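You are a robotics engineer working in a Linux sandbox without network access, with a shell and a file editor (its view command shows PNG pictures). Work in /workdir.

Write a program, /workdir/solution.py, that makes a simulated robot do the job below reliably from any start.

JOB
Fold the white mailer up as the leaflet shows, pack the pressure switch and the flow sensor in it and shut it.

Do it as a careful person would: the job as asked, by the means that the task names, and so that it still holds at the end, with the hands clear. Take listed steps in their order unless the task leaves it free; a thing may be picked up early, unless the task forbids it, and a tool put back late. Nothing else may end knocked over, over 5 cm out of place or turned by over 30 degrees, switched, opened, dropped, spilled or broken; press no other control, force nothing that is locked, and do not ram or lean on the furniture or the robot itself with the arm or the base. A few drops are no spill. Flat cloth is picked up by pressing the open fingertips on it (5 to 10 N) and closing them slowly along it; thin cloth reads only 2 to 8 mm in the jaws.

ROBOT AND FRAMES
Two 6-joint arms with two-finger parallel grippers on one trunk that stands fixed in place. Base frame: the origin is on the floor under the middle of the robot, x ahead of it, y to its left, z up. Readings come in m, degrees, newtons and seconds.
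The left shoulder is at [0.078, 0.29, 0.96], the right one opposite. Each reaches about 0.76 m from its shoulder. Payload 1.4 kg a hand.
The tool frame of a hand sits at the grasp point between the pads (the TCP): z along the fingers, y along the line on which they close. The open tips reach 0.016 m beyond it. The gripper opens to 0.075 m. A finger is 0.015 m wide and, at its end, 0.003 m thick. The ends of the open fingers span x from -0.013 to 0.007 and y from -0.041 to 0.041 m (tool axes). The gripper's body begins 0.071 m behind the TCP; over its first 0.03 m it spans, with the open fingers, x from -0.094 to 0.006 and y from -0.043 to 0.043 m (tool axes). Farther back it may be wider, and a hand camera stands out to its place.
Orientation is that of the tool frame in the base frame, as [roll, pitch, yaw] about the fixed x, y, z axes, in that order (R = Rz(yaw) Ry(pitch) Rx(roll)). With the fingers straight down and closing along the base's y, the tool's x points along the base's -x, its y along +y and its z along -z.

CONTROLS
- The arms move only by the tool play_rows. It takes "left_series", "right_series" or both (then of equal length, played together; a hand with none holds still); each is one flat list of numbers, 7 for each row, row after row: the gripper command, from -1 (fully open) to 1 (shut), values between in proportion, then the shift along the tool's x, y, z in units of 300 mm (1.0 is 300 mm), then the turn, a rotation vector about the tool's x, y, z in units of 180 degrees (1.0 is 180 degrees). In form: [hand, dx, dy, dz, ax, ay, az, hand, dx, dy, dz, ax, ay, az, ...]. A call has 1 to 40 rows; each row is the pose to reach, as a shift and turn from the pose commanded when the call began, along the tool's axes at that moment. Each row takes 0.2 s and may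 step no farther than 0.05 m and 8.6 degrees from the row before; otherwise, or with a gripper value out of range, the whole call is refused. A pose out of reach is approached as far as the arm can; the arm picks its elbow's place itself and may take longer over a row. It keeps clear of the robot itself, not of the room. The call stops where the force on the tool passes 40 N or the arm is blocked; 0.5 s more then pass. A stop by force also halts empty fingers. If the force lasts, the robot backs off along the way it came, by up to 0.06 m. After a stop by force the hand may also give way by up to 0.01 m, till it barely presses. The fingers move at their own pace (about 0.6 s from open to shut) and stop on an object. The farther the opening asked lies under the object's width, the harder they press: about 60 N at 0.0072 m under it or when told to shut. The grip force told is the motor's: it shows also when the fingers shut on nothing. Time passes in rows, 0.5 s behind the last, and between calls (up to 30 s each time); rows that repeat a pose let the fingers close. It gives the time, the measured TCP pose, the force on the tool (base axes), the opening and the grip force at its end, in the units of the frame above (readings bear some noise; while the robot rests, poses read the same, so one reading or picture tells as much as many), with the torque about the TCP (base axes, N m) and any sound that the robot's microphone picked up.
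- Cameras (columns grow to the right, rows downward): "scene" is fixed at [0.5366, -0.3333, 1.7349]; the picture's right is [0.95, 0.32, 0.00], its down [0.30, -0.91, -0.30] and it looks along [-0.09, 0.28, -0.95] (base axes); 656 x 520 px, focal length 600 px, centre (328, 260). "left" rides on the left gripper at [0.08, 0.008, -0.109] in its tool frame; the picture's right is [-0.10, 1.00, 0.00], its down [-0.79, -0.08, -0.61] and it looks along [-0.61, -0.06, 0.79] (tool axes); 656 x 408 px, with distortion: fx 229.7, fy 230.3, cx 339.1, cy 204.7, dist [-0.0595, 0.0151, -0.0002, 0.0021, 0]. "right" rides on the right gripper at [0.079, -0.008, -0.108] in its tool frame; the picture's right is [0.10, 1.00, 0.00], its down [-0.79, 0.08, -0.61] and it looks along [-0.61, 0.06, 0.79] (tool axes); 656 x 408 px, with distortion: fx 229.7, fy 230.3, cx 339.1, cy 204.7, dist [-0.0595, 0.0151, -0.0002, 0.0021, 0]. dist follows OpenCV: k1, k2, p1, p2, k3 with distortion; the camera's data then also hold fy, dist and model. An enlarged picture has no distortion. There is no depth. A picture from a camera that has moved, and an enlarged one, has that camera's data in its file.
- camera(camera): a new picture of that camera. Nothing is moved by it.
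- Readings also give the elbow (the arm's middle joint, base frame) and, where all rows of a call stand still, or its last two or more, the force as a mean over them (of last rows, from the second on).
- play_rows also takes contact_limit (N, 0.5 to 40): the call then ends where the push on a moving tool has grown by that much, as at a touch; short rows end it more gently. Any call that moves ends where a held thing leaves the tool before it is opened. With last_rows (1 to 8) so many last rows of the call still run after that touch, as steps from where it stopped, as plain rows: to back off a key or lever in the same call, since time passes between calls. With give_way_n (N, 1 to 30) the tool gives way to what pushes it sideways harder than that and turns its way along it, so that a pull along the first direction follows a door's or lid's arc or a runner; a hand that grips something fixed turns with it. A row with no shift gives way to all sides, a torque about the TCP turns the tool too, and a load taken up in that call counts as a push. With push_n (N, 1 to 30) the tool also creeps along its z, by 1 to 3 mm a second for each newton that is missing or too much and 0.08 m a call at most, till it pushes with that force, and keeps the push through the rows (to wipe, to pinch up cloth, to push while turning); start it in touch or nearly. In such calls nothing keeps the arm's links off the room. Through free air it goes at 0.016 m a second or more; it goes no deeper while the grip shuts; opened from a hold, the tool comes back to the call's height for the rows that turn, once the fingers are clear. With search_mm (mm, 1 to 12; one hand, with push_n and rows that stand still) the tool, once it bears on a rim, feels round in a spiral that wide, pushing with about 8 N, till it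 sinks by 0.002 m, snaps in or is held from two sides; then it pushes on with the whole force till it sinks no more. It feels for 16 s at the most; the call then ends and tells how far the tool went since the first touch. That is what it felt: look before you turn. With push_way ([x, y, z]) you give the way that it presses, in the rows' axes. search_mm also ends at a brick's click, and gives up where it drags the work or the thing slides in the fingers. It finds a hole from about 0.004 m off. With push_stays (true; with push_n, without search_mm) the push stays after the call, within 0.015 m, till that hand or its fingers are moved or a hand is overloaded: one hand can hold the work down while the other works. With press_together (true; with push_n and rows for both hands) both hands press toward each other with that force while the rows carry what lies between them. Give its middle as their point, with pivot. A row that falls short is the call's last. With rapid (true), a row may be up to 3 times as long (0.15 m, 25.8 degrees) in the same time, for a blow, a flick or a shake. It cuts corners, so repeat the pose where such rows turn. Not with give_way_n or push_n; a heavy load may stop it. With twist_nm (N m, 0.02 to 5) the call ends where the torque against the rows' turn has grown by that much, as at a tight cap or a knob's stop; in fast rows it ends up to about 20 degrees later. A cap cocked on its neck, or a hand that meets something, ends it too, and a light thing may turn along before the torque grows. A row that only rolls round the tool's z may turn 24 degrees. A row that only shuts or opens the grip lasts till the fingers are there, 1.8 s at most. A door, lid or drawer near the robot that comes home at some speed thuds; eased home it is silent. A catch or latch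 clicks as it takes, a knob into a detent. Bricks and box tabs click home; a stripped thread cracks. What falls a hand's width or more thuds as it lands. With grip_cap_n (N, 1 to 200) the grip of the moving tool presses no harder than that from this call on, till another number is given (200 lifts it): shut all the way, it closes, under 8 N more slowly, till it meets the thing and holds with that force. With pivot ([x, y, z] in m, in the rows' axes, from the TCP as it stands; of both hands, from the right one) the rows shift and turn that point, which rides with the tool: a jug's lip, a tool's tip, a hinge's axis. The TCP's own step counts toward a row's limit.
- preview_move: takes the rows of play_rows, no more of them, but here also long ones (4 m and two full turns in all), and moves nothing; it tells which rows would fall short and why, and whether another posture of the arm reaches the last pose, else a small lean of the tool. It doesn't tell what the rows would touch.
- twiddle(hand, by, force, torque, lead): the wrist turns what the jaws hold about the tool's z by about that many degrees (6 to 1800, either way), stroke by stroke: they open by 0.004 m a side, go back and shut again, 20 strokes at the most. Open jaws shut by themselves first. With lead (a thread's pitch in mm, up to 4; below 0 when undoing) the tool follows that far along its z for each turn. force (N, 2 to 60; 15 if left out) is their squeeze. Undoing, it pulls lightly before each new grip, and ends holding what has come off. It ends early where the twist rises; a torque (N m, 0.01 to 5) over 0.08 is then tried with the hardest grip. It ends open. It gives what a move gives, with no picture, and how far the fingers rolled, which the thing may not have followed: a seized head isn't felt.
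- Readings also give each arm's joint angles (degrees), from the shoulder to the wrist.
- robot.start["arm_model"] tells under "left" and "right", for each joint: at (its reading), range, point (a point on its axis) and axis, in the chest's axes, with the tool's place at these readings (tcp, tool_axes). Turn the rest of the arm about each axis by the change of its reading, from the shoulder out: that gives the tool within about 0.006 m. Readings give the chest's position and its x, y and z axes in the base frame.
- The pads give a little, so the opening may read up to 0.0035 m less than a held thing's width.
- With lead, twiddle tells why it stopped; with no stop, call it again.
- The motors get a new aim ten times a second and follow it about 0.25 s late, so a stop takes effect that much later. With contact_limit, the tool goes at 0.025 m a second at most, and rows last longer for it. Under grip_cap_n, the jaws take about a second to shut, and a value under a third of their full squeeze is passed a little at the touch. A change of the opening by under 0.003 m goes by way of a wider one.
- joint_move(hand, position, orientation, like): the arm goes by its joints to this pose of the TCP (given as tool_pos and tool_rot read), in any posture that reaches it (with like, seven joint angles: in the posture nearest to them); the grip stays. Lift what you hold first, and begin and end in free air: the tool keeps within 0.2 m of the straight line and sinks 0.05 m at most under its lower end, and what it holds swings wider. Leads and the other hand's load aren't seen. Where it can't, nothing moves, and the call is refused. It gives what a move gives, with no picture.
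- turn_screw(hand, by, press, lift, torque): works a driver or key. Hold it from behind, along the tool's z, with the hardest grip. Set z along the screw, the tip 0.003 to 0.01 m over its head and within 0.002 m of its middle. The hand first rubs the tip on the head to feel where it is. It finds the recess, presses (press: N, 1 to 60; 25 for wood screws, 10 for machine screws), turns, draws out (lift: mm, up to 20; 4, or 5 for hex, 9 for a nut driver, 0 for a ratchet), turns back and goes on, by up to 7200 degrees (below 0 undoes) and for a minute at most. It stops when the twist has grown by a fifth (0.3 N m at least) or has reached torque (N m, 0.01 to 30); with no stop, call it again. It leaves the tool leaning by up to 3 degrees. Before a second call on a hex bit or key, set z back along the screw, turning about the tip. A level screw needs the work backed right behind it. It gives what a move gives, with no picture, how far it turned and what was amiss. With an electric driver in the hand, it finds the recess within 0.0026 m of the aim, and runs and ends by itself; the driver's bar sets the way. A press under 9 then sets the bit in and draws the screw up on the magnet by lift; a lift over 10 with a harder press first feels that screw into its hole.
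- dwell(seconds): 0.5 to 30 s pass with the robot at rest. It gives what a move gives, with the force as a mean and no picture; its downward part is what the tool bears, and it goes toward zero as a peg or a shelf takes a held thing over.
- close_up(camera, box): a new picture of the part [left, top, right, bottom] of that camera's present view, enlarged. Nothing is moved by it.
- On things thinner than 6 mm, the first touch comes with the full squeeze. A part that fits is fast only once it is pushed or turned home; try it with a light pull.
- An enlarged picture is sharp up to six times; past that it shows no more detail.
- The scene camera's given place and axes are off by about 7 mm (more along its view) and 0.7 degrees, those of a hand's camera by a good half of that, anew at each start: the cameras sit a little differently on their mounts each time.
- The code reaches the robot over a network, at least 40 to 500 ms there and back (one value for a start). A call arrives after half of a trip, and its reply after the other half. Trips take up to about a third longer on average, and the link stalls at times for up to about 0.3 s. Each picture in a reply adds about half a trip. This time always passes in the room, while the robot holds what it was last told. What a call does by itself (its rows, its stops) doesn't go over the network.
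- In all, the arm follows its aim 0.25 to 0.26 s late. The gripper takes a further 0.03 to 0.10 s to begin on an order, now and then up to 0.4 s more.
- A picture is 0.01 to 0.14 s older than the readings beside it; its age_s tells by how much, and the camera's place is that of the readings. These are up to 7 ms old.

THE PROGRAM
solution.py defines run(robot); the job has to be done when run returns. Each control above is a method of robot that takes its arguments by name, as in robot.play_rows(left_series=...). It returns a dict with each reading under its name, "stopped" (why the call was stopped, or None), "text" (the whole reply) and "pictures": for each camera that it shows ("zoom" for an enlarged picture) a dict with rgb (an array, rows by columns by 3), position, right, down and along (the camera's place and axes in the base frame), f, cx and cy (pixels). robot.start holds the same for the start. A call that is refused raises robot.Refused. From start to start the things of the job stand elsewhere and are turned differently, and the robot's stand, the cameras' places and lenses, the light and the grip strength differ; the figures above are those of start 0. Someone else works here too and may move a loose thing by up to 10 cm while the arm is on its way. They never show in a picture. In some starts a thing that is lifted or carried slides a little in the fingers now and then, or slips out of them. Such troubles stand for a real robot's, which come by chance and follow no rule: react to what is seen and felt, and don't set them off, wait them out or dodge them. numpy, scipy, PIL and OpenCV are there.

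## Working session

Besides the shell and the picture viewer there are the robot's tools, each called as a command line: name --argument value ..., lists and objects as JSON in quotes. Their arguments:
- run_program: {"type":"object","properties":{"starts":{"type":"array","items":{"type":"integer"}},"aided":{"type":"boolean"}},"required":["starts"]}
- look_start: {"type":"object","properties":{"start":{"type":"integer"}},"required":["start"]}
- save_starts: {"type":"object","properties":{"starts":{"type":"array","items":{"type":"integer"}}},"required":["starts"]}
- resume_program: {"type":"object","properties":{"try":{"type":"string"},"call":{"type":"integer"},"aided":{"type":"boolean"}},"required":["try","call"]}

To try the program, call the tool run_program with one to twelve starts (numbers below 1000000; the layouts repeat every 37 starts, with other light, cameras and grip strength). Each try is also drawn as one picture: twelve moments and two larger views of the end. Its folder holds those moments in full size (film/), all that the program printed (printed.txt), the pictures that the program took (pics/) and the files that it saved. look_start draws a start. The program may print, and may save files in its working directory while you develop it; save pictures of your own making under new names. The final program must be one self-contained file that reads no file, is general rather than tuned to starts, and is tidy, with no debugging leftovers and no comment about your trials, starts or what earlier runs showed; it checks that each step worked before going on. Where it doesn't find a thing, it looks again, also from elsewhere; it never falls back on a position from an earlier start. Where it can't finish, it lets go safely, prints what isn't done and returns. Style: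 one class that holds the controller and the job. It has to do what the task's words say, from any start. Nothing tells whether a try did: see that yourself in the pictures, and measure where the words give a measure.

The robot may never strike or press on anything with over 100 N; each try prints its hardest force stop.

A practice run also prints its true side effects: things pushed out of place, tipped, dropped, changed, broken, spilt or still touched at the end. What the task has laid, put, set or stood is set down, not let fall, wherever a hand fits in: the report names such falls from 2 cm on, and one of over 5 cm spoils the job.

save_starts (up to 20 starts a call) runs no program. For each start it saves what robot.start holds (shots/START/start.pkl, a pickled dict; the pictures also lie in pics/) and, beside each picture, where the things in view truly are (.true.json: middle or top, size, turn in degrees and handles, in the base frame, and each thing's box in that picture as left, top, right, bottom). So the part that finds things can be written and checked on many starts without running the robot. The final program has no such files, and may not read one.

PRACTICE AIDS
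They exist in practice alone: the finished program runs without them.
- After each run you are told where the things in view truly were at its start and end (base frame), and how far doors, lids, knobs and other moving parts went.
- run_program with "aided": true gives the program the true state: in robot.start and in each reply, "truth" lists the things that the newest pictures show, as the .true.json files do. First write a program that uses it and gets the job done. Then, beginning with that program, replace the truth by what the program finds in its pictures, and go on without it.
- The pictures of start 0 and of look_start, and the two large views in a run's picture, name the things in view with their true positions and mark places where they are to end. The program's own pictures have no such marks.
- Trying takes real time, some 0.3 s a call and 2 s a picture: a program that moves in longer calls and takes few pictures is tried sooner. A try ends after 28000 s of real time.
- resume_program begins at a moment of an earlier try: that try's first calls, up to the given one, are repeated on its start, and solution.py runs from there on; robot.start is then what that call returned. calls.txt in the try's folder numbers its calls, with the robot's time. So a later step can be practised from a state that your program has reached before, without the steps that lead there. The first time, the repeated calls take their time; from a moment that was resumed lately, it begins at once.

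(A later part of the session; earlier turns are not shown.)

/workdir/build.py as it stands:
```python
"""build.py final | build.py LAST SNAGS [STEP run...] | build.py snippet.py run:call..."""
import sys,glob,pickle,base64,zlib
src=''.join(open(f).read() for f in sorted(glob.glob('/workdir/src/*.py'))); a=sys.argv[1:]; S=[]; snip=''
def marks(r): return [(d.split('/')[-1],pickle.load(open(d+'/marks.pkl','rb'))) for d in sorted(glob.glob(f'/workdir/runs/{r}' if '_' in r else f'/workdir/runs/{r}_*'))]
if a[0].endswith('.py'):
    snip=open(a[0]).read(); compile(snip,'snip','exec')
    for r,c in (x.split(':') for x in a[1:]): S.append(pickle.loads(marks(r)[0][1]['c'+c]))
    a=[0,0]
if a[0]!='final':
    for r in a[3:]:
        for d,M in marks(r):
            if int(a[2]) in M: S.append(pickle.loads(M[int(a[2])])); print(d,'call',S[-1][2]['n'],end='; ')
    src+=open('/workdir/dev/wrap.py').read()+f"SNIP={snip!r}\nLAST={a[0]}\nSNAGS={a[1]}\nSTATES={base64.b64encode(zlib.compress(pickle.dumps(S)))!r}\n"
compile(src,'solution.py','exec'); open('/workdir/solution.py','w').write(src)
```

```bash
cd /workdir; cat src/d_acts.py; cat dev/wrap.py; cat b.sh o.sh
```

```text
# ---------------------------------------------------------------- what the hands do, in the mailer's frame
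# An act is a list of beats. A beat is one hand's move, or a tuple of moves that both hands make together,
# or a dict of the angles that creases have come to, or the share of its way that the mailer is taken by the moves that follow.

Move = namedtuple("Move", "side hand opening force moment", defaults=(0, 0 * Z, 0 * Z))


def moves_of(beat):
    return [beat] if isinstance(beat, Move) else list(beat)


def placed(frame, move):
    return Move(move.side, frame @ move.hand, move.opening, frame[:3, :3] @ move.force, frame[:3, :3] @ move.moment)


def led(move, motion=np.eye(4), press=0):
    """A hold carried along with a motion, pressing down with so many newtons."""
    return Move(move.side, motion @ move.hand, move.opening, -press * Z)


def backed(move, distance, opening):
    return Move(move.side, move.hand @ pose(-distance * Z), opening)


def braced(hold, pusher, press):
    """A hold that sets itself against most of the other hand's level push."""
    force = -0.7 * pusher.force * (1, 1, 0)
    return hold._replace(force=force - press * Z, moment=np.cross((pusher.hand - hold.hand)[:3, 3], force))


def taking(hold, distance=75, opening=38):
    """Open jaws come on to the card and shut; close to the bench they open less."""
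    opening = np.clip(2 * (hold.hand[2, 3] - 9) / (abs(hold.hand[2, 1]) + 0.01), 22, opening)
    return [backed(hold, distance, opening), backed(hold, 0, opening), backed(hold, 0, 0)]


def leaving(hold, distance=75, opening=32):
    return taking(hold, distance, opening)[::-1]


def in_panel(name, shape, spot, along, camera_side, ahead=0):
    """A hand that lies in a panel's plane, so that its jaws close on the card."""
    return folded(name, shape) @ aim((*spot, CARD / 2 + ahead), (*along, 0), (*camera_side, 0))


def off_panel(name, shape, spot, behind):
    """A point behind a panel, on the side that ends up outside."""
    return carry(folded(name, shape), (*spot, CARD / 2 - behind))


def refold(name, shape, **angles):
    """The motion of a panel when some creases change to these angles."""
    return folded(name, {**shape, **angles}) @ inv(folded(name, shape))


def viewpoint(side, target, heading, lean, distance, roll=0):
    """A shut hand whose camera looks at a point, past the fingers."""
    ray = leaning(heading, lean)
    eye = aim(target - distance * ray, ray, leaning(heading, lean - 90)) @ turn(Z, roll) @ turn(Y, 17)
    return Move(side, eye @ pose((-80, 0, 125)))


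def outward(side, point):
    """The heading from a shoulder to a point."""
    return atan(point[1] + side * SHOULDER_Y, point[0] - SHOULDER_X)


def reach_to(side, point):
    return norm(point[:2] - (SHOULDER_X, -side * SHOULDER_Y))


SPOTS = np.array([(-115, 0), (115, 0), (0, -20), (0, 165), (-170, 0), (170, 0), (-55, 130), (55, 130)])


def sliding(start, goal, spots):
    """Two fingertips press on the flat blank and drag it from one place to another."""
    def fingers(share, height, press=0, drag=0):
        here, onward = frames_at(start + np.outer((share, share + 0.01), goal - start))
        moves = []
        for side, spot in zip(HANDS, spots):
            tip, next_tip = (carry(frame, (*spot, CARD + height)) for frame in (here, onward))
            heading, reach = outward(side, tip), reach_to(side, tip)
            hand = aim(tip, leaning(heading, np.interp(reach, (180, 300, 420, 620), (-14, 0, 6, 42))), leaning(heading, -90))
            moves.append(placed(inv(here), Move(side, hand, 0, drag * unit(next_tip - tip) - press * Z)))
        return [float(share), tuple(moves)]

    drag = [beat for share in (*np.linspace(0, 1, 9), 1) for beat in fingers(share, 0, 13, 7)]
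    return fingers(0, 45) + fingers(0, 4) + fingers(0, 0) + fingers(0, 0, 13) + drag + fingers(1, 0, 13) + fingers(1, 1) + fingers(1, 80)


def prying(tilt, opening, press, height=CARD, shut=False):
    """The left hand stands with one finger on the floor; the other one is at the front wall's edge."""
    inner = pose((-35, -44 + 0.4 * (opening - 63), height)) @ turn(X, -tilt) @ aim(0 * Z, -Z, -X)
    return Move(LEFT, inner @ pose(-(opening / 2 + 2) * Y), 0 if shut else opening, -press * Z)


PRY_DOWN = [prying(-3, 72, 0, 50), prying(-3, 72, 0, 8), prying(-3, 72, 13), prying(-3, 63, 13), prying(-3, 63, 18), prying(-3, 63, 18)]
PRY_UP = [prying(-3, 63, 22, shut=True)] + [prying(tilt, 63, 22, shut=True) for tilt in (1, 5, 10, 15, 19)]
PRY_OFF = [prying(19, 75, 8), prying(19, 75, 0), prying(19, 75, 0, 60)]


def front_pusher(angle, radius=44, behind=5, force=0, lean=55):
    tip = off_panel("front", {"front": angle}, (30, -51.5 - radius), behind)
    return Move(RIGHT, aim(tip, leaning(105, lean), -X), 0, force * np.array([0, sin(angle), cos(angle)]))


UNDER_FRONT = [front_pusher(18, 88), front_pusher(0, 70, -4, lean=50), front_pusher(0, 44, -4, lean=51), front_pusher(22, 42)]


def pinning(spot, heading, press):
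    """The left hand comes down and presses on the card."""
    def finger(height, press=0):
        return Move(LEFT, aim((*spot, CARD + 3) - height * leaning(heading, 22), leaning(heading, 30), -X), 0, -press * Z)

    return [finger(70), finger(25), finger(4), finger(0), finger(0, 3), finger(0, 12), finger(0, press), finger(0, press)]


def floor_raised(angle):
    return turn(X, -angle, PANELS["back"].hinge)


def floor_lifter(angle):
    move = front_pusher(14, np.interp(angle, (15, 55), (42, 30)), 4)
    return move._replace(hand=pose(carry(floor_raised(angle), move.hand[:3, 3]), move.hand[:3, :3]))


PIN_BACK, PIN_FLOOR = pinning((0, 92), -50, 12), pinning((22, 20), 0, 18)
RAISE_FLOOR = [beat for angle in (5, 15, 25, 40, 55, 70, 82, 92, 92, 75, 60, 45, 30, 18, 8)
               for beat in ({"back": angle, "tip": -angle}, floor_lifter(angle))] + [{"back": 38, "tip": 0, "front": 30}]
LAY_FLOOR = [led(PIN_FLOOR[-1], pose(carry(floor_raised(angle), (0, 20, 7)) - (0, 20, CARD + 2))) for angle in (90, 65, 45, 30, 15, 0)] + PIN_FLOOR[-5:]
RAISE_FRONT = [(pusher, PIN_FLOOR[-1]._replace(force=PIN_FLOOR[-1].force - pusher.force * Y)) for angle in (*np.linspace(30, 136, 8), 144, 149, 149)
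               for pusher in [front_pusher(angle, force=np.interp(angle, (30, 55, 85), (0, 2, 3)))]]
OFF_FRONT = [(front_pusher(120), PIN_FLOOR[-1])] + [front_pusher(angle) for angle in (100, 80, 60)] + [front_pusher(60, 80, 15), {"front": 71}]
FIRST_FOLDS = [{}] + PRY_DOWN + UNDER_FRONT[:2] + PRY_UP + UNDER_FRONT[2:] + PRY_OFF + PIN_BACK + RAISE_FLOOR + LAY_FLOOR + RAISE_FRONT + OFF_FRONT


def front_hold(side, shape):
    return Move(side, in_panel("front", shape, (side * 45, -81.5), (0, 1), (-1, 0)))


def slant_front_hold(side, shape):
    return Move(side, in_panel("front", shape, (side * 42, -80), (-side * sin(28), cos(28)), (side, 0)))


def lid_hold(side, shape):
    return Move(side, in_panel("lid", shape, (side * 56, 160), (-side * cos(35), -sin(35)), (0, -1)))


def tuck_hold(side, shape):
    return Move(side, in_panel("tuck", shape, (side * 40, 228), (-side * cos(12), -sin(12)), (0, -1)))


def ear_hold(side, shape):
    return Move(side, in_panel(("back ear", side), shape, (side * 99, 87), (-side * cos(40), -sin(40)), (0, -1)))


def wall_hold(side, _):
    return Move(side, aim((side * 80, 3, 37), leaning(90, 55), -Y))


def raising_back(angle):
    """Folds the back wall far over by its left ear, taking the mailer along to where the arm can do so."""
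    def hold(back, press):
        return led(ear_hold(LEFT, {"back": back}), press=press)

    act = []
    for share in np.linspace(0, 1, 7)[1:]:
        back = angle + share * (100 - angle)
        act += [share, {"back": back}, hold(back, 2)]
    return act + [hold(back, 3) for back in (115, 130, 144, 144, 125, 105, 78)] + [{"back": 70}]


def carrying(hold):
    return [beat for share in np.linspace(0, 1, 7)[1:] for beat in (share, {}, led(hold))]


def steadying(side, back):
    """The hand on the lid stands the back wall at an angle and presses down along it."""
    return lid_hold(side, {"back": back})._replace(force=-8 * np.array([0, cos(back), sin(back)]) - 0.05 * (back - 70) * Y)


def standing_back(side, back):
    """The hand first raises the wall by bending the lid, so that the mailer doesn't skid away under the pressure."""
    bent, steady = lid_hold(side, {"back": back, "lid": 12}), steadying(side, back)
    return [bent, bent, bent._replace(force=steady.force), steady, {"back": back, "lid": 0}]


def folding_back_ear(side, shape):
    """A finger pushes a back ear far round."""
    def finger(angle, radius=None, behind=6, up=0):
        tip = off_panel(ear, {**shape, ear: angle}, (side * (80 + (radius or 27 + angle / 10)), 75.5), behind) + up * Z
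        slant = turn(X, np.interp(angle, (0, 60), (24, 10))) @ turn(Z, -side * angle / 10)
        return Move(side, pose(tip) @ slant @ aim(0 * Z, leaning(90 + 90 * side, 48), side * X))

    ear = ("back ear", side)
    return ([finger(0, 75, 20, 30), finger(0, 65, 20), finger(0, 30, 20)] + [finger(a) for a in (0, 20, 40, 60, 80, 100, 120, 135, 150, 150)]
            + [finger(a, 40, 9) for a in (120, 90, 60)] + [finger(50, 70, 20, 10), {ear: 72}])


def folding_front_ear(side, shape):
    """A finger sweeps a front ear round, and the jaws press it flat on its wall, so that it springs back to a right angle."""
    def jaws(u, ahead, opening=0, height=24):
        return Move(side, in_panel("front", shape, (side * u, -51.5 - height), (-side * sin(46), cos(46)), (side, 0), ahead - opening / 2), opening)

    def sweep(angle, push=0):
        radius = np.interp(angle, (60, 120), (36, 31))
        ahead = (radius + 2 * push) * sin(angle) - 4 * cos(angle)
        force = folded("front", shape)[:3, :3] @ (-side * sin(angle), 0, max(0, cos(angle)))
        return jaws(80 + radius * cos(angle) + 3 * sin(angle), ahead, max(0, ahead + 12))._replace(force=push * force)

    return ([jaws(140, 40, 0, 38), jaws(148, -21, 0, 34), jaws(116, -20, 0, 28)]
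            + [sweep(angle, np.interp(angle, (0, 20, 120, 160), (0, 2, 2, 0))) for angle in range(0, 161, 20)]
            + [jaws(55, 7, 20)] + [jaws(56, 1.5)] * 3 + [sweep(angle) for angle in range(160, 59, -20)]
            + [jaws(115, 40, 50, 35), jaws(125, 20, 0, 75), {("front ear", side): 88}])


def ear_jaws(side, u, v, height, opening=0):
    """Jaws that reach over the front wall and straddle both ears of a side, the outer finger at u."""
    return Move(side, aim((side * (u - opening / 2), v, height), leaning(90, np.interp(height, (12, 28), (43, 56))), -Y), opening)


def gathering_ears(side):
    """The outer finger sweeps the back ear in, and the other hand stands the back wall upright."""
    jaws = [ear_jaws(side, *numbers) for numbers in ((107, -20, 100, 50), (107, 6, 62, 50), (107, 18, 34, 50), (84, 18, 30, 32))]
    return jaws + [steadying(-side, 96), ear_jaws(side, 82, 14, 20, 22), ear_jaws(side, 81, 10, 13, 8), {"back": 92}]


def pinching_ears(side, v):
    """The jaws shut on both ears, their tips at v; the other hand then bends the lid out of the side panels' way."""
    pinch = ear_jaws(side, 79, v, 13)
    return ([ear_jaws(side, 81, v, 13, 8)] * 3 + [pinch] * 3 + [led(pinch, press=3)]
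            + [lid_hold(-side, {"back": 92, "lid": lid}) for lid in (0, -12, -24, -24, -10)]
            + [{"back": 92, "lid": -9, ("front ear", side): 92, ("back ear", side): 92, ("back ear", -side): 88}])


def wall_jaws(side, u, height, lean, opening=0, force=(0, 0)):
    """The inner finger's tip at a place in the side wall's section; the hand leans outward."""
    middle = (side * (u + opening / 2 * cos(lean)), -3, height - opening / 2 * sin(lean))
    return Move(side, pose(middle) @ turn(Y, side * lean) @ aim(0 * Z, leaning(90, 30), -Y), opening, np.array([side * force[0], 0, force[1]]))


def under_side(side, hold):
    """The holding hand rolls the mailer so that the other one gets under the side panel."""
    rolled = led(hold, turn(Y, -9 * side, (-83 * side, 0, 0)))
    return [wall_jaws(side, 215, 60, 55), led(hold), (rolled, wall_jaws(side, 215, 30, 55)), wall_jaws(side, 212, 12, 55),
            wall_jaws(side, 178, 12, 55), wall_jaws(side, 178, 30, 55), led(hold), hold]


def raising_side(side, angles=(25, 35, 45, 55, 65, 75, 82, 88), lever=1.0):
    radii = lever * np.interp(angles, (20, 60), (97, 90))
    return [wall_jaws(side, 83.3 + r * cos(a), 1.5 + r * sin(a), 55, 0, (-sin(a) / lever, cos(a) / lever)) for a, r in zip(angles, radii)]


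def creasing_side(side, hold):
    """Raises a side panel and lets it spring back halfway, where it keeps the ears in."""
    return (under_side(side, hold) + raising_side(side) + raising_side(side, (100, 112, 112, 90, 70, 50))
            + [wall_jaws(side, 190, 100, 55), {("outer", side): 52, ("top", side): 5, ("inner", side): 5}])


def rolling(side, shape):
    """Stands a side panel upright, by its outer wall if it has been rolled before.

    One finger then rolls the inner wall over the ears while the other one stays outside the outer wall, clear of its upper edge.
    """
    def jaws(angle):
        u, height = 80 - 33 * sin(angle) + 4.85 * cos(angle), 56.6 + 33 * cos(angle) + 4.85 * sin(angle)
        lean = np.interp(angle, (0, 45, 90, 135, 170), (55, 50, 30, 10, 0))
        opening = (np.interp(angle, (10, 45, 90, 120, 170), (106, 93, 88.5, 88, 85.5)) - u) / cos(lean)
        return wall_jaws(side, u, height, lean, opening, min(angle / 12, 2.5) * np.array([-max(cos(angle), 0), -sin(angle)]))

    if shape["top", side] + shape["inner", side] < 40:
        act = [wall_jaws(side, 180, 48, 55)] + raising_side(side)[1:] + [jaws(angle) for angle in (10, 10, 10, 20, 30)]
    else:
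        act = ([wall_jaws(side, 160, 22, 55)] + raising_side(side, (25, 35, 45, 55, 65, 75, 83), 0.48)
               + [wall_jaws(side, u, height, 55, 30) for u, height in ((88, 50), (88, 50), (92, 60), (84, 68))] + [wall_jaws(side, 72, 80, 53, 45)])
    return [wall_jaws(side, 200, 90, 55)] + act + [jaws(angle) for angle in range(45, 151, 15)]


def clamping(side):
    """The jaws close on the double wall while they rise, so that the tab gets over the floor."""
    return [wall_jaws(side, *numbers) for numbers in ((66, 29, 2, 20), (71, 33, 4, 10), (80, 37, 6), (80, 37, 6), (80, 34, 0))]


def squaring_front(side, angle):
    """The jaws turn the front wall from that angle till its ears stand on the floor."""
    return [led(slant_front_hold(side, {"front": a}), press=8) for a in (*np.linspace(angle, 95, 6), 95)] + [{"front": 92, ("front ear", side): 88}]


def easing_walls(ear_pinch):
    """Front and back wall lean a little inward when their ears stand on the floor; both hands set them upright."""
    pinch = led(ear_pinch, refold("back", {"back": 92.7}, back=88))
    front = led(slant_front_hold(-pinch.side, {"front": 88}), press=8)
    return [(pinch, front)] * 3 + [{"front": 88, "back": 88}]


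def locking(side, press):
    """The jaws press down on the double wall; once they slip, they drag its tab into the slot."""
< truncated lines 300-315 >
... 10, 0) + np.outer(-short, X) + np.outer(2 + 5 * sin(lean) + np.abs(cant) / 4, Z)
    awkward = (skew / 12) ** 2 + (cant / 8) ** 2 + ((lean - 32) / 20) ** 2 + short / 5
    return Grasp(*(column[np.argsort(awkward)] for column in (turn(Z, end) @ pose(tips) @ hands, lean, short, 57 + np.abs(skew) / 2, awkward)))


GRASPS = all_grasps()
BAYS = (-26, 26)


def picking(side, hand, opening):
    """A hand comes down on an item, takes it and lifts it; backward, this sets it down."""
    over = Move(side, pose(25 * Z) @ hand, opening)
    return [led(backed(over, 40, opening), pose(10 * Z)), over, Move(side, hand, opening)] + [Move(side, hand)] * 6 + [Move(side, pose(45 * Z) @ hand)]


def drawing(side, start, way):
    """A finger, which reaches farther than the jaws can grasp, presses on an item and draws it along."""
    def finger(point, height, press=0, drag=0):
        heading = outward(side, point)
        return Move(side, aim(point + height * Z, leaning(heading, 55), leaning(heading + 90 * side, 90)), 0, drag * unit(way) - press * Z)

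    goal = start + way
    return [finger(start, 50), finger(start, 10), finger(start, 0, 4), finger(start, 0, 5, 4), finger(goal, 0, 5, 4), finger(goal, 0, 3),
            finger(goal, 10), finger(goal, 50)]


def stowing(side, u, grasp=Grasp(*(column[0] for column in GRASPS)), width=32):
    """A hand sets an item down in the mailer, lengthwise from front to back; one that hangs askew turns flat in the jaws."""
    def jaws(height, opening=0, press=0):
        return Move(side, aim((u, 8 - 0.8 * grasp.short, height), leaning(90, np.clip(grasp.lean, 30, 42 - grasp.short / 2)), -Y), opening, -press * Z)

    return ([led(jaws(105), pose(-15 * Y)), jaws(80), jaws(18), jaws(9), jaws(9, 0, 4), jaws(9, 0, 4), jaws(9, 0, 1)]
            + [jaws(9, width + 10)] * 3 + [led(jaws(95, width + 10), pose(-5 * Y))])


def swinging_tuck(shape):
    """The right hand takes the tuck from the side and turns it over, while the left one holds the lid."""
    def pinch(angle):
        return tuck_hold(RIGHT, {**shape, "tuck": angle})

    begun = shape.get("tuck", 0)
    return (taking(pinch(begun), 70, 38) + [led(lid_hold(LEFT, shape), press=6)] + [pinch(a) for a in (*np.linspace(begun, 104, 8), 90, 75, 60)]
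            + leaving(pinch(53), 70, 30) + [{"tuck": 53}])


def wing_jaws(side, shape, u, ahead, opening=0, v=None):
    """The pushing finger's tip at u, so far ahead of the lid; the other finger is behind it."""
    spot = (side * u, v or 144 + (u - 53) * 0.3)
    return Move(side, in_panel("lid", shape, spot, (-side * cos(24), -sin(24)), (0, -1), ahead - opening / 2), opening)


def swinging_wing(side, shape, hold):
    """The jaws take a wing and swing it round its crease."""
    def pinch(angle):
        return Move(side, in_panel(("wing", side), {**shape, ("wing", side): angle}, (side * 92, 146), (-side * cos(24), -sin(24)), (0, -1)))

    begun = shape.get(("wing", side), 0)
    return (taking(pinch(begun), 75, 38) + [led(hold, press=4)] + [pinch(a) for a in (*np.linspace(begun, 90, 7), 75, 60)]
            + leaving(pinch(48), 50, 22) + [{("wing", side): 47}])


def wing_sweep(side, shape):
    """A finger sweeps the wing on, and the jaws end up pressing it flat on the lid."""
    def jaws(a):
        reach = np.interp(shape["lid"], (15, 45), (30, 18)) * sin(a)
        move = wing_jaws(side, shape, 72 + (30 if a < 90 else 26) * cos(a), reach - 4 * cos(a), reach + 24, np.interp(a, (90, 160), (149, 143)))
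        return move._replace(force=-2 * side * (a > 80) * sin(a) * X)

    return ([wing_jaws(side, shape, 135, 30, 36, 170), wing_jaws(side, shape, 118, 17, 42, 160)] + [jaws(a) for a in range(40, 161, 20)]
            + [wing_jaws(side, shape, 51, 7, 24)] + [wing_hold(side, shape)] * 3)


def flattening_wing(side, shape, hold):
    moves = wing_sweep(side, shape)
    return (moves[:2] + [(move, braced(hold, move, 6)) for move in moves[2:-4]] + [moves[-4]] + [(move, led(hold)) for move in moves[-3:]]
            + [{("wing", side): 172}])


def flattening_wings(shape):
    """Both wings are swept at once, so that the mailer stays in its place without being held."""
    return list(zip(*(wing_sweep(side, shape) for side in HANDS))) + [{("wing", side): 172 for side in HANDS}]


def wing_hold(side, shape):
    return wing_jaws(side, shape, 53, 1.5)


def tilting_lid(shape):
    """Both hands bring the lid forward, and the back wall with it, till the roots of the wings are between the side walls."""
    ends = (shape["back"], shape["lid"]), (91, max(41, shape["lid"]))
    stages = [{"back": back, "lid": lid} for back, lid in np.linspace(*ends, 4)[1:]]
    return [beat for stage in stages for beat in (stage, tuple(wing_hold(side, {**shape, **stage}) for side in HANDS))]


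def off_wing(side, shape):
    return [wing_jaws(side, shape, *numbers) for numbers in ((53, 1.5), (55, 9, 18), (62, 14, 26), (80, 14, 26, 160), (125, 10, 26, 185))] + [{("wing", side): 95}]


TUCK_U = 17  # Beside the front wall's thumb notch.


def astride(front_finger, lean, opening, force):
    """The right hand with one finger ahead of the other, the front one at a point."""
    hand = pose(front_finger) @ turn(X, lean) @ aim(opening / 2 * Y, leaning(180, 20), X)
    return Move(RIGHT, hand, opening, np.array(force, float))


def tuck_jaws(shape, lean, gap, force=(0, 0, 0), behind=0):
    """One finger on the outside of the tuck, the other one that gap behind the lid."""
    front = off_panel("tuck", shape, (TUCK_U, 242), CARD / 2 + behind)
    normal = folded("lid", shape)[:3, 2]
    span = (off_panel("lid", shape, (0, 150), CARD / 2) - front) @ normal / (turn(X, lean)[:3, 1] @ normal)
    return astride(front, lean, min(72, max(0, span) + gap), force)


def folding_tuck(hold, shape):
    def jaws(a):
        force = np.interp(a, (60, 105), (1, 4)) * np.array([0, -cos(0.85 * a + 42), -sin(0.85 * a + 42)])
        return tuck_jaws({**shape, "tuck": a}, 20, np.interp(a, (50, 80), (8, 0)), force)

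    begun = np.clip(shape["tuck"], 0, 45)
    start = tuck_jaws({**shape, "tuck": begun - 3}, 20, 16, behind=6)
    return [backed(start, 40, start.opening), start] + [(jaws(a), braced(hold, jaws(a), 3)) for a in np.linspace(begun, 105, 6)] + [{"tuck": 108}]


def lowering_lid(hold, shape):
    """Both hands swing the lid down till the tuck's edge is inside the front wall."""
    jaws = {lid: tuck_jaws({**shape, "lid": lid, "tuck": 113}, 20 + 0.6 * (lid - 43), 3, (0, 3, -2)) for lid in (43, 50, 57, 63, 68)}
    return [(move, braced(led(hold, refold("lid", shape, lid=lid)), move, 2)) for lid, move in jaws.items()] + [{"lid": 68}]


def shutting(hold, shape):
    """The right hand's back finger takes the lid over and presses it home; its front finger then sets the front wall upright."""
    def finger(lid, press, lean=5, opening=55):
        tip = off_panel("lid", {**shape, "lid": lid}, (TUCK_U, 174.6), CARD / 2)
        return astride(tip - opening * turn(X, lean)[:3, 1], lean, opening, -press * Z)

    def drawn(distance, rise):
        return led(backed(hold, distance, 18), pose(-rise * folded("lid", shape)[:3, 2]))

    return ([(finger(69, 4, 30, 44), led(hold)), finger(69, 4, 15, 50), finger(69, 4), drawn(0, 5), drawn(10, 6), drawn(50, 10), drawn(70, 20)]
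            + [finger(78, 5), finger(85, 6), finger(90, 8), finger(92, 12), finger(92, 12), finger(92, 10, 18, 58)] + [finger(92, 10, 18, 37)] * 3
            + [finger(92, 6, 18, 58), finger(88, 0, 18, 58), finger(45, 0, 18, 58), led(finger(45, 0, 18, 58), pose((95, 0, 25)))]
            + [{"lid": 91, "tuck": 90, ("wing", LEFT): 95, ("wing", RIGHT): 95}])

# ---- development wrapper
import pickle,base64,zlib,sys,time,traceback
def run(robot):
    out=open('out.txt','w'); say=lambda *a:print(*a,file=out,flush=True)
    TRUE={'front':'front wall','back':'back wall','lid':'lid','tuck':'tuck flap'}
    for s,n in HANDS.items(): TRUE.update({('front ear',s):n+' front ear',('back ear',s):n+' back ear',('outer',s):n+' outer wall',('top',s):n+' wall top',('inner',s):n+' inner wall',('wing',s):n+' lid wing'})
    short=lambda k:k if isinstance(k,str) else {'front ear':'fe','back ear':'be','outer':'out','inner':'in'}.get(k[0],k[0])+'LR'[k[1]>0]
    D=dict(n=0,ang={},said={},W=None,box=None,items={}); marks={}; looks=[]; states=pickle.loads(zlib.decompress(base64.b64decode(STATES)))
    class Spy:
        Refused=robot.Refused; start=robot.start
        def __getattr__(s,name):
            def call(**k):
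                r=getattr(robot,name)(**k); r.get('time_s',0)>robot.start['time_s']+1000 and sys.exit(); D['n']+=1; th={t['name']:t for t in r.get('truth') or []}
                D['ang'].update({k:th['white mailer '+n]['now'] for k,n in TRUE.items() if 'white mailer '+n in th})
                if th: D['fresh']={k for k,n in TRUE.items() if 'white mailer '+n in th}
                if 'white mailer' in th: D['box']=th['white mailer']
                D['items'].update({k:th[k] for k in ITEMS if k in th})
                for k in ITEMS:
                    if k in th:
                        c=np.array(th[k]['centre'])*1e3; o=D.setdefault('was',{}).setdefault(k,c)
                        if norm(c-o)>5 and max(c[2],o[2])<765: say('   MOVED',D['n'],k[:4],(c-o).round())
                        if norm(c-o)>5: D['was'][k]=c
                for k in r:
                    if ('reach' in k and 'every' not in k) or 'heard' in k or (k=='stopped' and r[k]): say('   !',D['n'],k[:12],str(r[k])[:60])
                return r
            return call
    p=MailerPacker(Spy()); first=0
    if states:
        key=lambda r:np.r_[r['left_tool_pos'],r['right_tool_pos'],r['time_s']/100]
        first,st,D,scene=min(states,key=lambda s:norm(key(s[1]['reading'])-key(robot.start))); st.pop('reading')
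        p.__dict__.update(st); p.moves={k:Move(*v) for k,v in p.moves.items()}; p.things={k:Block(*v) for k,v in p.things.items()}; p.last_pick=p.last_pick and [Move(*m) for m in p.last_pick]
        Spy.start={'pictures':{'scene':dict(scene,rgb=np.zeros((520,656,3),'u1'))}}
    def truebox():
        m=D['box']
        if m is None: return None
        B=lying(m['centre'][0]*1e3,m['centre'][1]*1e3,m['yaw'])
        if D['W'] is None: D['W']=p.frame@inv(B)
        return D['W']@B
    def status(sides=()):
        t=''; B=truebox(); f=sys._getframe(2)
        while f.f_code.co_name in('perform','begin','look','travel','park','<listcomp>','w'): f=f.f_back
        for s in sides:
            e=carry(inv(p.frame),p.hand(s)[:3,3]); c=carry(inv(p.frame),p.moves[s].hand[:3,3]); t+=' %s(%.0f %.0f %.0f)%+.0f%+.0f%+.0f o%.1f F%.0f'%('LR'[s>0],*c,*(e-c),p.opening(s),norm(p.reading[HANDS[s]+'_ft_force']))+(' ^%.1f'%p.lift[s])*bool(p.lift[s])
        if B is not None:
            E=inv(p.frame)@B; k=(round(E[0,3]),round(E[1,3]),round(yaw_of(E)),round(D['box']['tilt']))
            if k!=D.get('k'): t+=' box%s'%(k,)
            D['k']=k
        for k,v in D['ang'].items():
            if abs(v-D['said'].get(k,0))>=2: t+=f' {short(k)}={v:.0f}'; D['said'][k]=v
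        t+=''.join(f' {k}?' for k in ('front','back') if k not in D.get('fresh',[k]))
        return f"{D['n']} {f.f_code.co_name}:"+t
    def spy(name,after):
        real=getattr(p,name)
        def w(*a,**k):
            r=real(*a,**k); after(r,*a,**k); mark(None); return r
        setattr(p,name,w)
    spy('perform',lambda r,act,*a,**k:say(status(sorted({m.side for b in act if not isinstance(b,(dict,float)) for m in moves_of(b)}))))
    spy('station',lambda r,*a,**k:say('   station %.0f,%.0f,%.0f %.1f from %.0f,%.0f,%.0f'%(*r[0],r[1],*p.place)))
    spy('calibrate',lambda r,shots:(len(shots)%8==1 or not r) and say('   cal' if r else '   REJECTED',len(shots),*[p.faults[s][[3,4,5,14]].round(1) for s in HANDS]))
    real=p.make_out; realfit=fit; last={}
    def spyfit(*a):
        last['s']=realfit(*a); last['n']=last.get('n',0)+1; return last['s']
    globals()['fit']=spyfit
    def w(views,doubt,unsure):
        L=dict(n=D['n'],views=[(cv2.imencode('.png',v.rgb)[1],)+tuple(v)[2:] for v in views],before=dict(p.shape),doubt=doubt,unsure=unsure); looks.append(L); last['n']=0
        try: return real(views,doubt,unsure)
        finally:
            B=truebox(); L['after']=dict(p.shape)
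            if B is not None: L['true']=dict(D['ang'],x=B[0,3],y=B[1,3],yaw=yaw_of(B))
            t=status()
            if 'slide' not in t or last['n']>2: say(t,'LOOK %.2f/%.0f%s'%(last['s'].agreement,last['s'].count,'*'*(last['n']>2)),*[f"{short(k)}~{p.shape.get(k,0):.0f}"+(f"({D['ang'][k]:.0f})" if k in D.get('fresh',()) else '') for k in NAMES if (k[0] not in('top','inner') or k in unsure) and not ('ear' in k[0] and p.shape.get(('inner',k[1]),0)>70) and abs(p.shape.get(k,0)-D['ang'].get(k,L['before'].get(k,0)))>3.5])
    spy('look',lambda *a,**k:0)
    p.make_out=w; p.say=say; p.D=D
    steps=p.steps()
    def mark(i):
        st={k:v for k,v in p.__dict__.items() if not callable(v) and k not in('robot','D')}
        st.update(reading={k:v for k,v in p.reading.items() if k not in('pictures','truth')},moves={k:tuple(v) for k,v in p.moves.items()},things={k:tuple(v) for k,v in p.things.items()},last_pick=p.last_pick and [tuple(m) for m in p.last_pick])
        b=pickle.dumps((i or 0,st,D,{k:v for k,v in Spy.start['pictures']['scene'].items() if k!='rgb'}))
        if i is None: marks[f"c{D['n']}"]=b
        else: marks.setdefault(i,b)
    snags=[]
    def wrapped(i,words,step,c):
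        def w():
            mark(i); say(f"== {i} {words} t={p.reading['time_s']:.0f} cpu={time.process_time():.0f}")
            try: step()
            except Exception as e:
                say(status(HANDS),'SNAG',(str if isinstance(e,Snag) else repr)(e)[:70],[f.name for f in traceback.extract_tb(e.__traceback__) if f.name not in('w','require')]); snags.append(e)
                if len(snags)>SNAGS: raise SystemExit
                raise
            mark(i+1)
        return words,w,c
    p.steps=lambda:[wrapped(i,*s) for i,s in enumerate(steps)][first:LAST+1]
    try: exec(SNIP,{**globals(),'p':p,'say':say}) if SNIP else p.do_job()
    except Snag as e: say(status(HANDS),'SNAG',e)
    except SystemExit: pass
    except Exception: say(traceback.format_exc()[-500:])
    finally: say(f"== end t={p.reading['time_s']:.0f} cpu={time.process_time():.0f}"); pickle.dump(marks,open('marks.pkl','wb')); pickle.dump(looks,open('looks.pkl','wb'))
# brief: snags, stops and the last lines of each try of a run
for f in /workdir/runs/${1}*/out.txt; do echo "#" $(basename $(dirname $f)) $(grep -c SNAG $f) snags, last $(grep '^== [0-9]' $f | tail -1 | cut -c3-24) $(tail -1 $f); grep -B${2:-1} 'SNAG\|Error' $f | grep -v '^--' | cut -c1-230; grep '   ! ' $f | grep -v click | cut -c4-80 | head -4; done
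for r in "$@"; do for f in /workdir/runs/${r}*/out.txt; do echo "#" $(basename $(dirname $f)); grep -v "  cal" $f; done; done
```

```bash
cd /workdir; python3 build.py final; python3 - <<'E'
import ast,re,collections
s=open('solution.py').read(); t=ast.parse(s)
names=[]
for n in t.body:
    if isinstance(n,(ast.FunctionDef,ast.ClassDef)): names.append(n.name)
    if isinstance(n,ast.ClassDef): names+=[m.name for m in n.body if isinstance(m,ast.FunctionDef)]
    if isinstance(n,ast.Assign): names+=[x.id for tg in n.targets for x in ast.walk(tg) if isinstance(x,ast.Name)]
    if isinstance(n,(ast.Import,ast.ImportFrom)): names+=[(a.asname or a.name) for a in n.names]
print([n for n in names if len(re.findall(r'\b'+n+r'\b',s))<2])
print([k for k,v in collections.Counter(names).items() if v>1])
print(max(map(len,s.splitlines())), len(s.splitlines()))
E
python3 build.py 13 4
```

```text
['map_coordinates', 'yaw_of', '__init__']
[]
163 2159
```

run_program --starts '[79,80,81,82,83,85,87,89,93,97,100,101]' --aided true

```text
start 79: the program ran to its end; ended at 615 s after 279 calls; force stops 0; side effects: none; picture: runs/130_start79/film.png
truly, at the start (base frame, m): white mailer middle [0.422, 0.037, 0.741], turned -45.0 degrees; pressure switch middle [0.649, -0.204, 0.754], turned -11.0 degrees; white mailer inside top [0.424, 0.04, 0.743], turned -45.0 degrees; flow sensor middle [0.674, -0.118, 0.754], turned -21.0 degrees; white mailer left lid wing middle [0.469, 0.213, 0.741], turned to 0.0 degrees (shut 90.0, open 0.0); white mailer left back ear middle [0.405, 0.165, 0.741], turned to 0.0 degrees (shut 90.0, open 0.0); white mailer left inner wall middle [0.301, 0.16, 0.741], turned to -0.0 degrees (shut 90.0, open 0.0); white mailer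 left wall top middle [0.322, 0.138, 0.741], turned to -0.0 degrees (shut 90.0, open 0.0); white mailer left outer wall middle [0.344, 0.116, 0.741], turned to -0.0 degrees (shut 90.0, open 0.0); white mailer tuck flap middle [0.585, 0.199, 0.741], turned to -0.0 degrees (shut 90.0, open 0.0)
truly, at the end (base frame, m): white mailer middle [0.514, 0.017, 0.741], turned -85.0 degrees; white mailer left front ear middle [0.478, 0.094, 0.768], turned to 89.4 degrees (shut 90.0, open 0.0); white mailer left wall top middle [0.507, 0.096, 0.797], turned to 80.8 degrees (shut 90.0, open 0.0); white mailer left outer wall middle [0.507, 0.1, 0.769], turned to 89.6 degrees (shut 90.0, open 0.0); white mailer left inner wall middle [0.507, 0.093, 0.771], turned to 98.3 degrees (shut 90.0, open 0.0); white mailer left lid wing middle [0.509, 0.084, 0.775], turned to 103.3 degrees (shut 90.0, open 0.0); white mailer right front ear middle [0.491, -0.066, 0.768], turned to 89.4 degrees (shut 90.0, open 0.0)
truly, parts that move: white mailer left lid wing turns from 90 (shut) to 0 (open) degrees: 0 at the start, -0.2 to 172 on the way, 103.3 at the end; white mailer left back ear turns from 90 (shut) to 0 (open) degrees: 0 at the start, -0.8 to 92.1 on the way, 89.4 at the end; white mailer left inner wall turns from 90 (shut) to 0 (open) degrees: -0 at the start, -0 to 110.1 on the way, 98.3 at the end; white mailer left wall top turns from 90 (shut) to 0 (open) degrees: -0 at the start, -0 to 99 on the way, 80.8 at the end; white mailer left outer wall turns from 90 (shut) to 0 (open) degrees: -0 at the start, -0 to 90.3 on the way, 89.6 at the end; white mailer tuck flap turns from 90 (shut) to 0 (open) degrees: -0 at the start, -0 to 113.8 on the way, 87.6 at the end; white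 mailer right front ear turns from 90 (shut) to 0 (open) degrees: -0 at the start, -0.6 to 89.7 on the way, 89.4 at the end; white mailer front wall turns from 90 (shut) to 0 (open) degrees: 0 at the start, 0 to 92.8 on the way, 89.2 at the end
The mailer is folded, packed and shut.

start 80: the program ran to its end; ended at 856 s after 431 calls; force stops 0; side effects: none; picture: runs/130_start80/film.png
truly, at the start (base frame, m): white mailer middle [0.391, -0.001, 0.741], turned -2.0 degrees; pressure switch middle [0.579, -0.188, 0.754], turned -101.0 degrees; white mailer inside top [0.392, 0.003, 0.743], turned -2.0 degrees; flow sensor middle [0.665, -0.211, 0.754], turned -111.0 degrees; white mailer left back ear middle [0.293, 0.081, 0.741], turned to 0.0 degrees (shut 90.0, open 0.0); white mailer left lid wing middle [0.306, 0.16, 0.741], turned to 0.0 degrees (shut 90.0, open 0.0); white mailer back wall middle [0.395, 0.079, 0.741], turned to -0.0 degrees (shut 90.0, open 0.0); white mailer lid middle [0.398, 0.156, 0.741], turned to -0.0 degrees (shut 90.0, open 0.0); white mailer left outer wall middle [0.281, 0.004, 0.741], turned to -0.0 degrees (shut 90.0, open 0.0); white mailer left wall top middle [0.25, 0.006, 0.741], turned to -0.0 degrees (shut 90.0, open 0.0); white mailer left inner wall middle [0.22, 0.007, 0.741], turned to -0.0 degrees (shut 90.0, open 0.0); white mailer tuck flap middle [0.401, 0.229, 0.741], turned to -0.0 degrees (shut 90.0, open 0.0); white mailer front wall middle [0.388, -0.079, 0.741], turned to 0.0 degrees (shut 90.0, open 0.0); white mailer left front ear middle [0.286, -0.074, 0.741], turned to -0.0 degrees (shut 90.0, open 0.0); white mailer right lid wing middle [0.49, 0.152, 0.741], turned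 to 0.0 degrees (shut 90.0, open 0.0); white mailer right back ear middle [0.497, 0.073, 0.741], turned to 0.0 degrees (shut 90.0, open 0.0)
truly, at the end (base frame, m): white mailer middle [0.479, -0.067, 0.741], turned -97.0 degrees; white mailer right front ear middle [0.441, -0.143, 0.767], turned to 89.5 degrees (shut 90.0, open 0.0); white mailer right wall top middle [0.47, -0.147, 0.797], turned to 78.9 degrees (shut 90.0, open 0.0); mailer leaflet middle [0.603, 0.355, 0.873], turned -49.0 degrees; white mailer right outer wall middle [0.469, -0.15, 0.769], turned to 89.6 degrees (shut 90.0, open 0.0); white mailer right inner wall middle [0.47, -0.143, 0.771], turned to 100.2 degrees (shut 90.0, open 0.0); white mailer right lid wing middle [0.475, -0.134, 0.775], turned to 103.3 degrees (shut 90.0, open 0.0); white mailer right back ear middle [0.5, -0.15, 0.768], turned to 89.4 degrees (shut 90.0, open 0.0); white mailer front wall middle [0.428, -0.061, 0.769], turned to 90.8 degrees (shut 90.0, open 0.0); white mailer tuck flap middle [0.432, -0.062, 0.768], turned to 84.2 degrees (shut 90.0, open 0.0); white mailer lid middle [0.483, -0.067, 0.794], turned to 94.9 degrees (shut 90.0, open 0.0)
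truly, parts that move: white mailer left back ear turns from 90 (shut) to 0 (open) degrees: 0 at the start, -0.7 to 90.8 on the way, 89.4 at the end; white mailer left lid wing turns from 90 (shut) to 0 (open) degrees: 0 at the start, 0 to 172 on the way, 103.3 at the end; white mailer back wall turns from 90 (shut) to 0 (open) degrees: -0 at the start, -0.1 to 91.4 on the way, 87.7 at the end; white mailer lid turns from 90 (shut) to 0 (open) degrees: -0 at the start, -7.2 to 94.9 on the way, 94.9 at the end; white mailer left outer wall turns from 90 (shut) to 0 (open) degrees: -0 at the start, -0 to 90.3 on the way, 89.6 at the end; white mailer left wall top turns from 90 (shut) to 0 (open) degrees: -0 at the start, -0 to 91.6 on the way, 79.4 at the end; white mailer left inner wall turns from 90 (shut) to 0 (open) degrees: -0 at the start, -0 to 107.7 on the way, 99.7 at the end; white mailer tuck flap turns from 90 (shut) to 0 (open) degrees: -0 at the start, -0 to 115.9 on the way, 84.2 at the end
The mailer is folded, packed and shut.

start 81: the program ran to its end; ended at 863 s after 384 calls; force stops 1, the hardest at 40 N; side effects: none; picture: runs/130_start81/film.png
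truly, at the start (base frame, m): white mailer middle [0.301, 0.007, 0.741], turned -45.0 degrees; pressure switch middle [0.628, -0.179, 0.754], turned -7.0 degrees; white mailer inside top [0.304, 0.01, 0.743], turned -45.0 degrees; flow sensor middle [0.646, -0.091, 0.754], turned -17.0 degrees; white mailer back wall middle [0.357, 0.063, 0.741], turned to -0.0 degrees (shut 90.0, open 0.0); white mailer left back ear middle [0.283, 0.134, 0.741], turned to 0.0 degrees (shut 90.0, open 0.0); white mailer lid middle [0.411, 0.118, 0.741], turned to -0.0 degrees (shut 90.0, open 0.0); white mailer left lid wing middle [0.346, 0.183, 0.741], turned to 0.0 degrees (shut 90.0, open 0.0); white mailer left outer wall middle [0.222, 0.085, 0.741], turned to -0.0 degrees (shut 90.0, open 0.0); white mailer left wall top middle [0.2, 0.107, 0.741], turned to -0.0 degrees (shut 90.0, open 0.0); white mailer right back ear middle [0.428, -0.01, 0.741], turned to 0.0 degrees (shut 90.0, open 0.0); white mailer right lid wing middle [0.477, 0.053, 0.741], turned to 0.0 degrees (shut 90.0, open 0.0); white mailer front wall middle [0.245, -0.049, 0.741], turned to 0.0 degrees (shut 90.0, open 0.0); white mailer left inner wall middle [0.179, 0.128, 0.741], turned to -0.0 degrees (shut 90.0, open 0.0); white mailer right outer wall middle [0.38, -0.071, 0.741], turned to -0.0 degrees (shut 90.0, open 0.0); white mailer tuck flap middle [0.463, 0.17, 0.741], turned to -0.0 degrees (shut 90.0, open 0.0)
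truly, at the end (base frame, m): white mailer middle [0.499, -0.075, 0.741], turned -98.0 degrees; white mailer right front ear middle [0.458, -0.15, 0.768], turned to 89.4 degrees (shut 90.0, open 0.0); white mailer right wall top middle [0.487, -0.154, 0.797], turned to 79.6 degrees (shut 90.0, open 0.0); white mailer right outer wall middle [0.487, -0.158, 0.769], turned to 89.6 degrees (shut 90.0, open 0.0); white mailer right inner wall middle [0.488, -0.151, 0.771], turned to 99.5 degrees (shut 90.0, open 0.0); white mailer right lid wing middle [0.491, -0.142, 0.775], turned to 103.2 degrees (shut 90.0, open 0.0); white mailer front wall middle [0.447, -0.068, 0.769], turned to 89.1 degrees (shut 90.0, open 0.0); white mailer tuck flap middle [0.451, -0.068, 0.768], turned to 87.3 degrees (shut 90.0, open 0.0); white mailer lid middle [0.5, -0.075, 0.794], turned to 92.2 degrees (shut 90.0, open 0.0); mailer leaflet middle [0.658, 0.3, 0.873], turned -31.0 degrees
truly, parts that move: white mailer back wall turns from 90 (shut) to 0 (open) degrees: -0 at the start, -0.1 to 92.3 on the way, 90.5 at the end; white mailer left back ear turns from 90 (shut) to 0 (open) degrees: 0 at the start, 0 to 90.9 on the way, 89.4 at the end; white mailer lid turns from 90 (shut) to 0 (open) degrees: -0 at the start, -11.2 to 92.2 on the way, 92.2 at the end; white mailer left lid wing turns from 90 (shut) to 0 (open) degrees: 0 at the start, 0 to 172 on the way, 103.3 at the end; white mailer left outer wall turns from 90 (shut) to 0 (open) degrees: -0 at the start, -0 to 90.2 on the way, 89.6 at the end; white mailer left wall top turns from 90 (shut) to 0 (open) degrees: -0 at the start, -0 to 97.5 on the way, 80.5 at the end; white mailer right back ear turns from 90 (shut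) to 0 (open) degrees: 0 at the start, -0.8 to 89.9 on the way, 89.4 at the end; white mailer right lid wing turns from 90 (shut) to 0 (open) degrees: 0 at the start, 0 to 172 on the way, 103.2 at the end
Trying to make room: stopped in row 2 (right hand): the force on the tool passed its limit at 40 N (the readings are from after the stop); the commanded pose is now the measured one.
Trying to fold the front wall up: the finger slipped off the front wall's edge.
The mailer is folded, packed and shut.

start 82: the program ran to its end; ended at 882 s after 407 calls; force stops 0; side effects: none; picture: runs/130_start82/film.png
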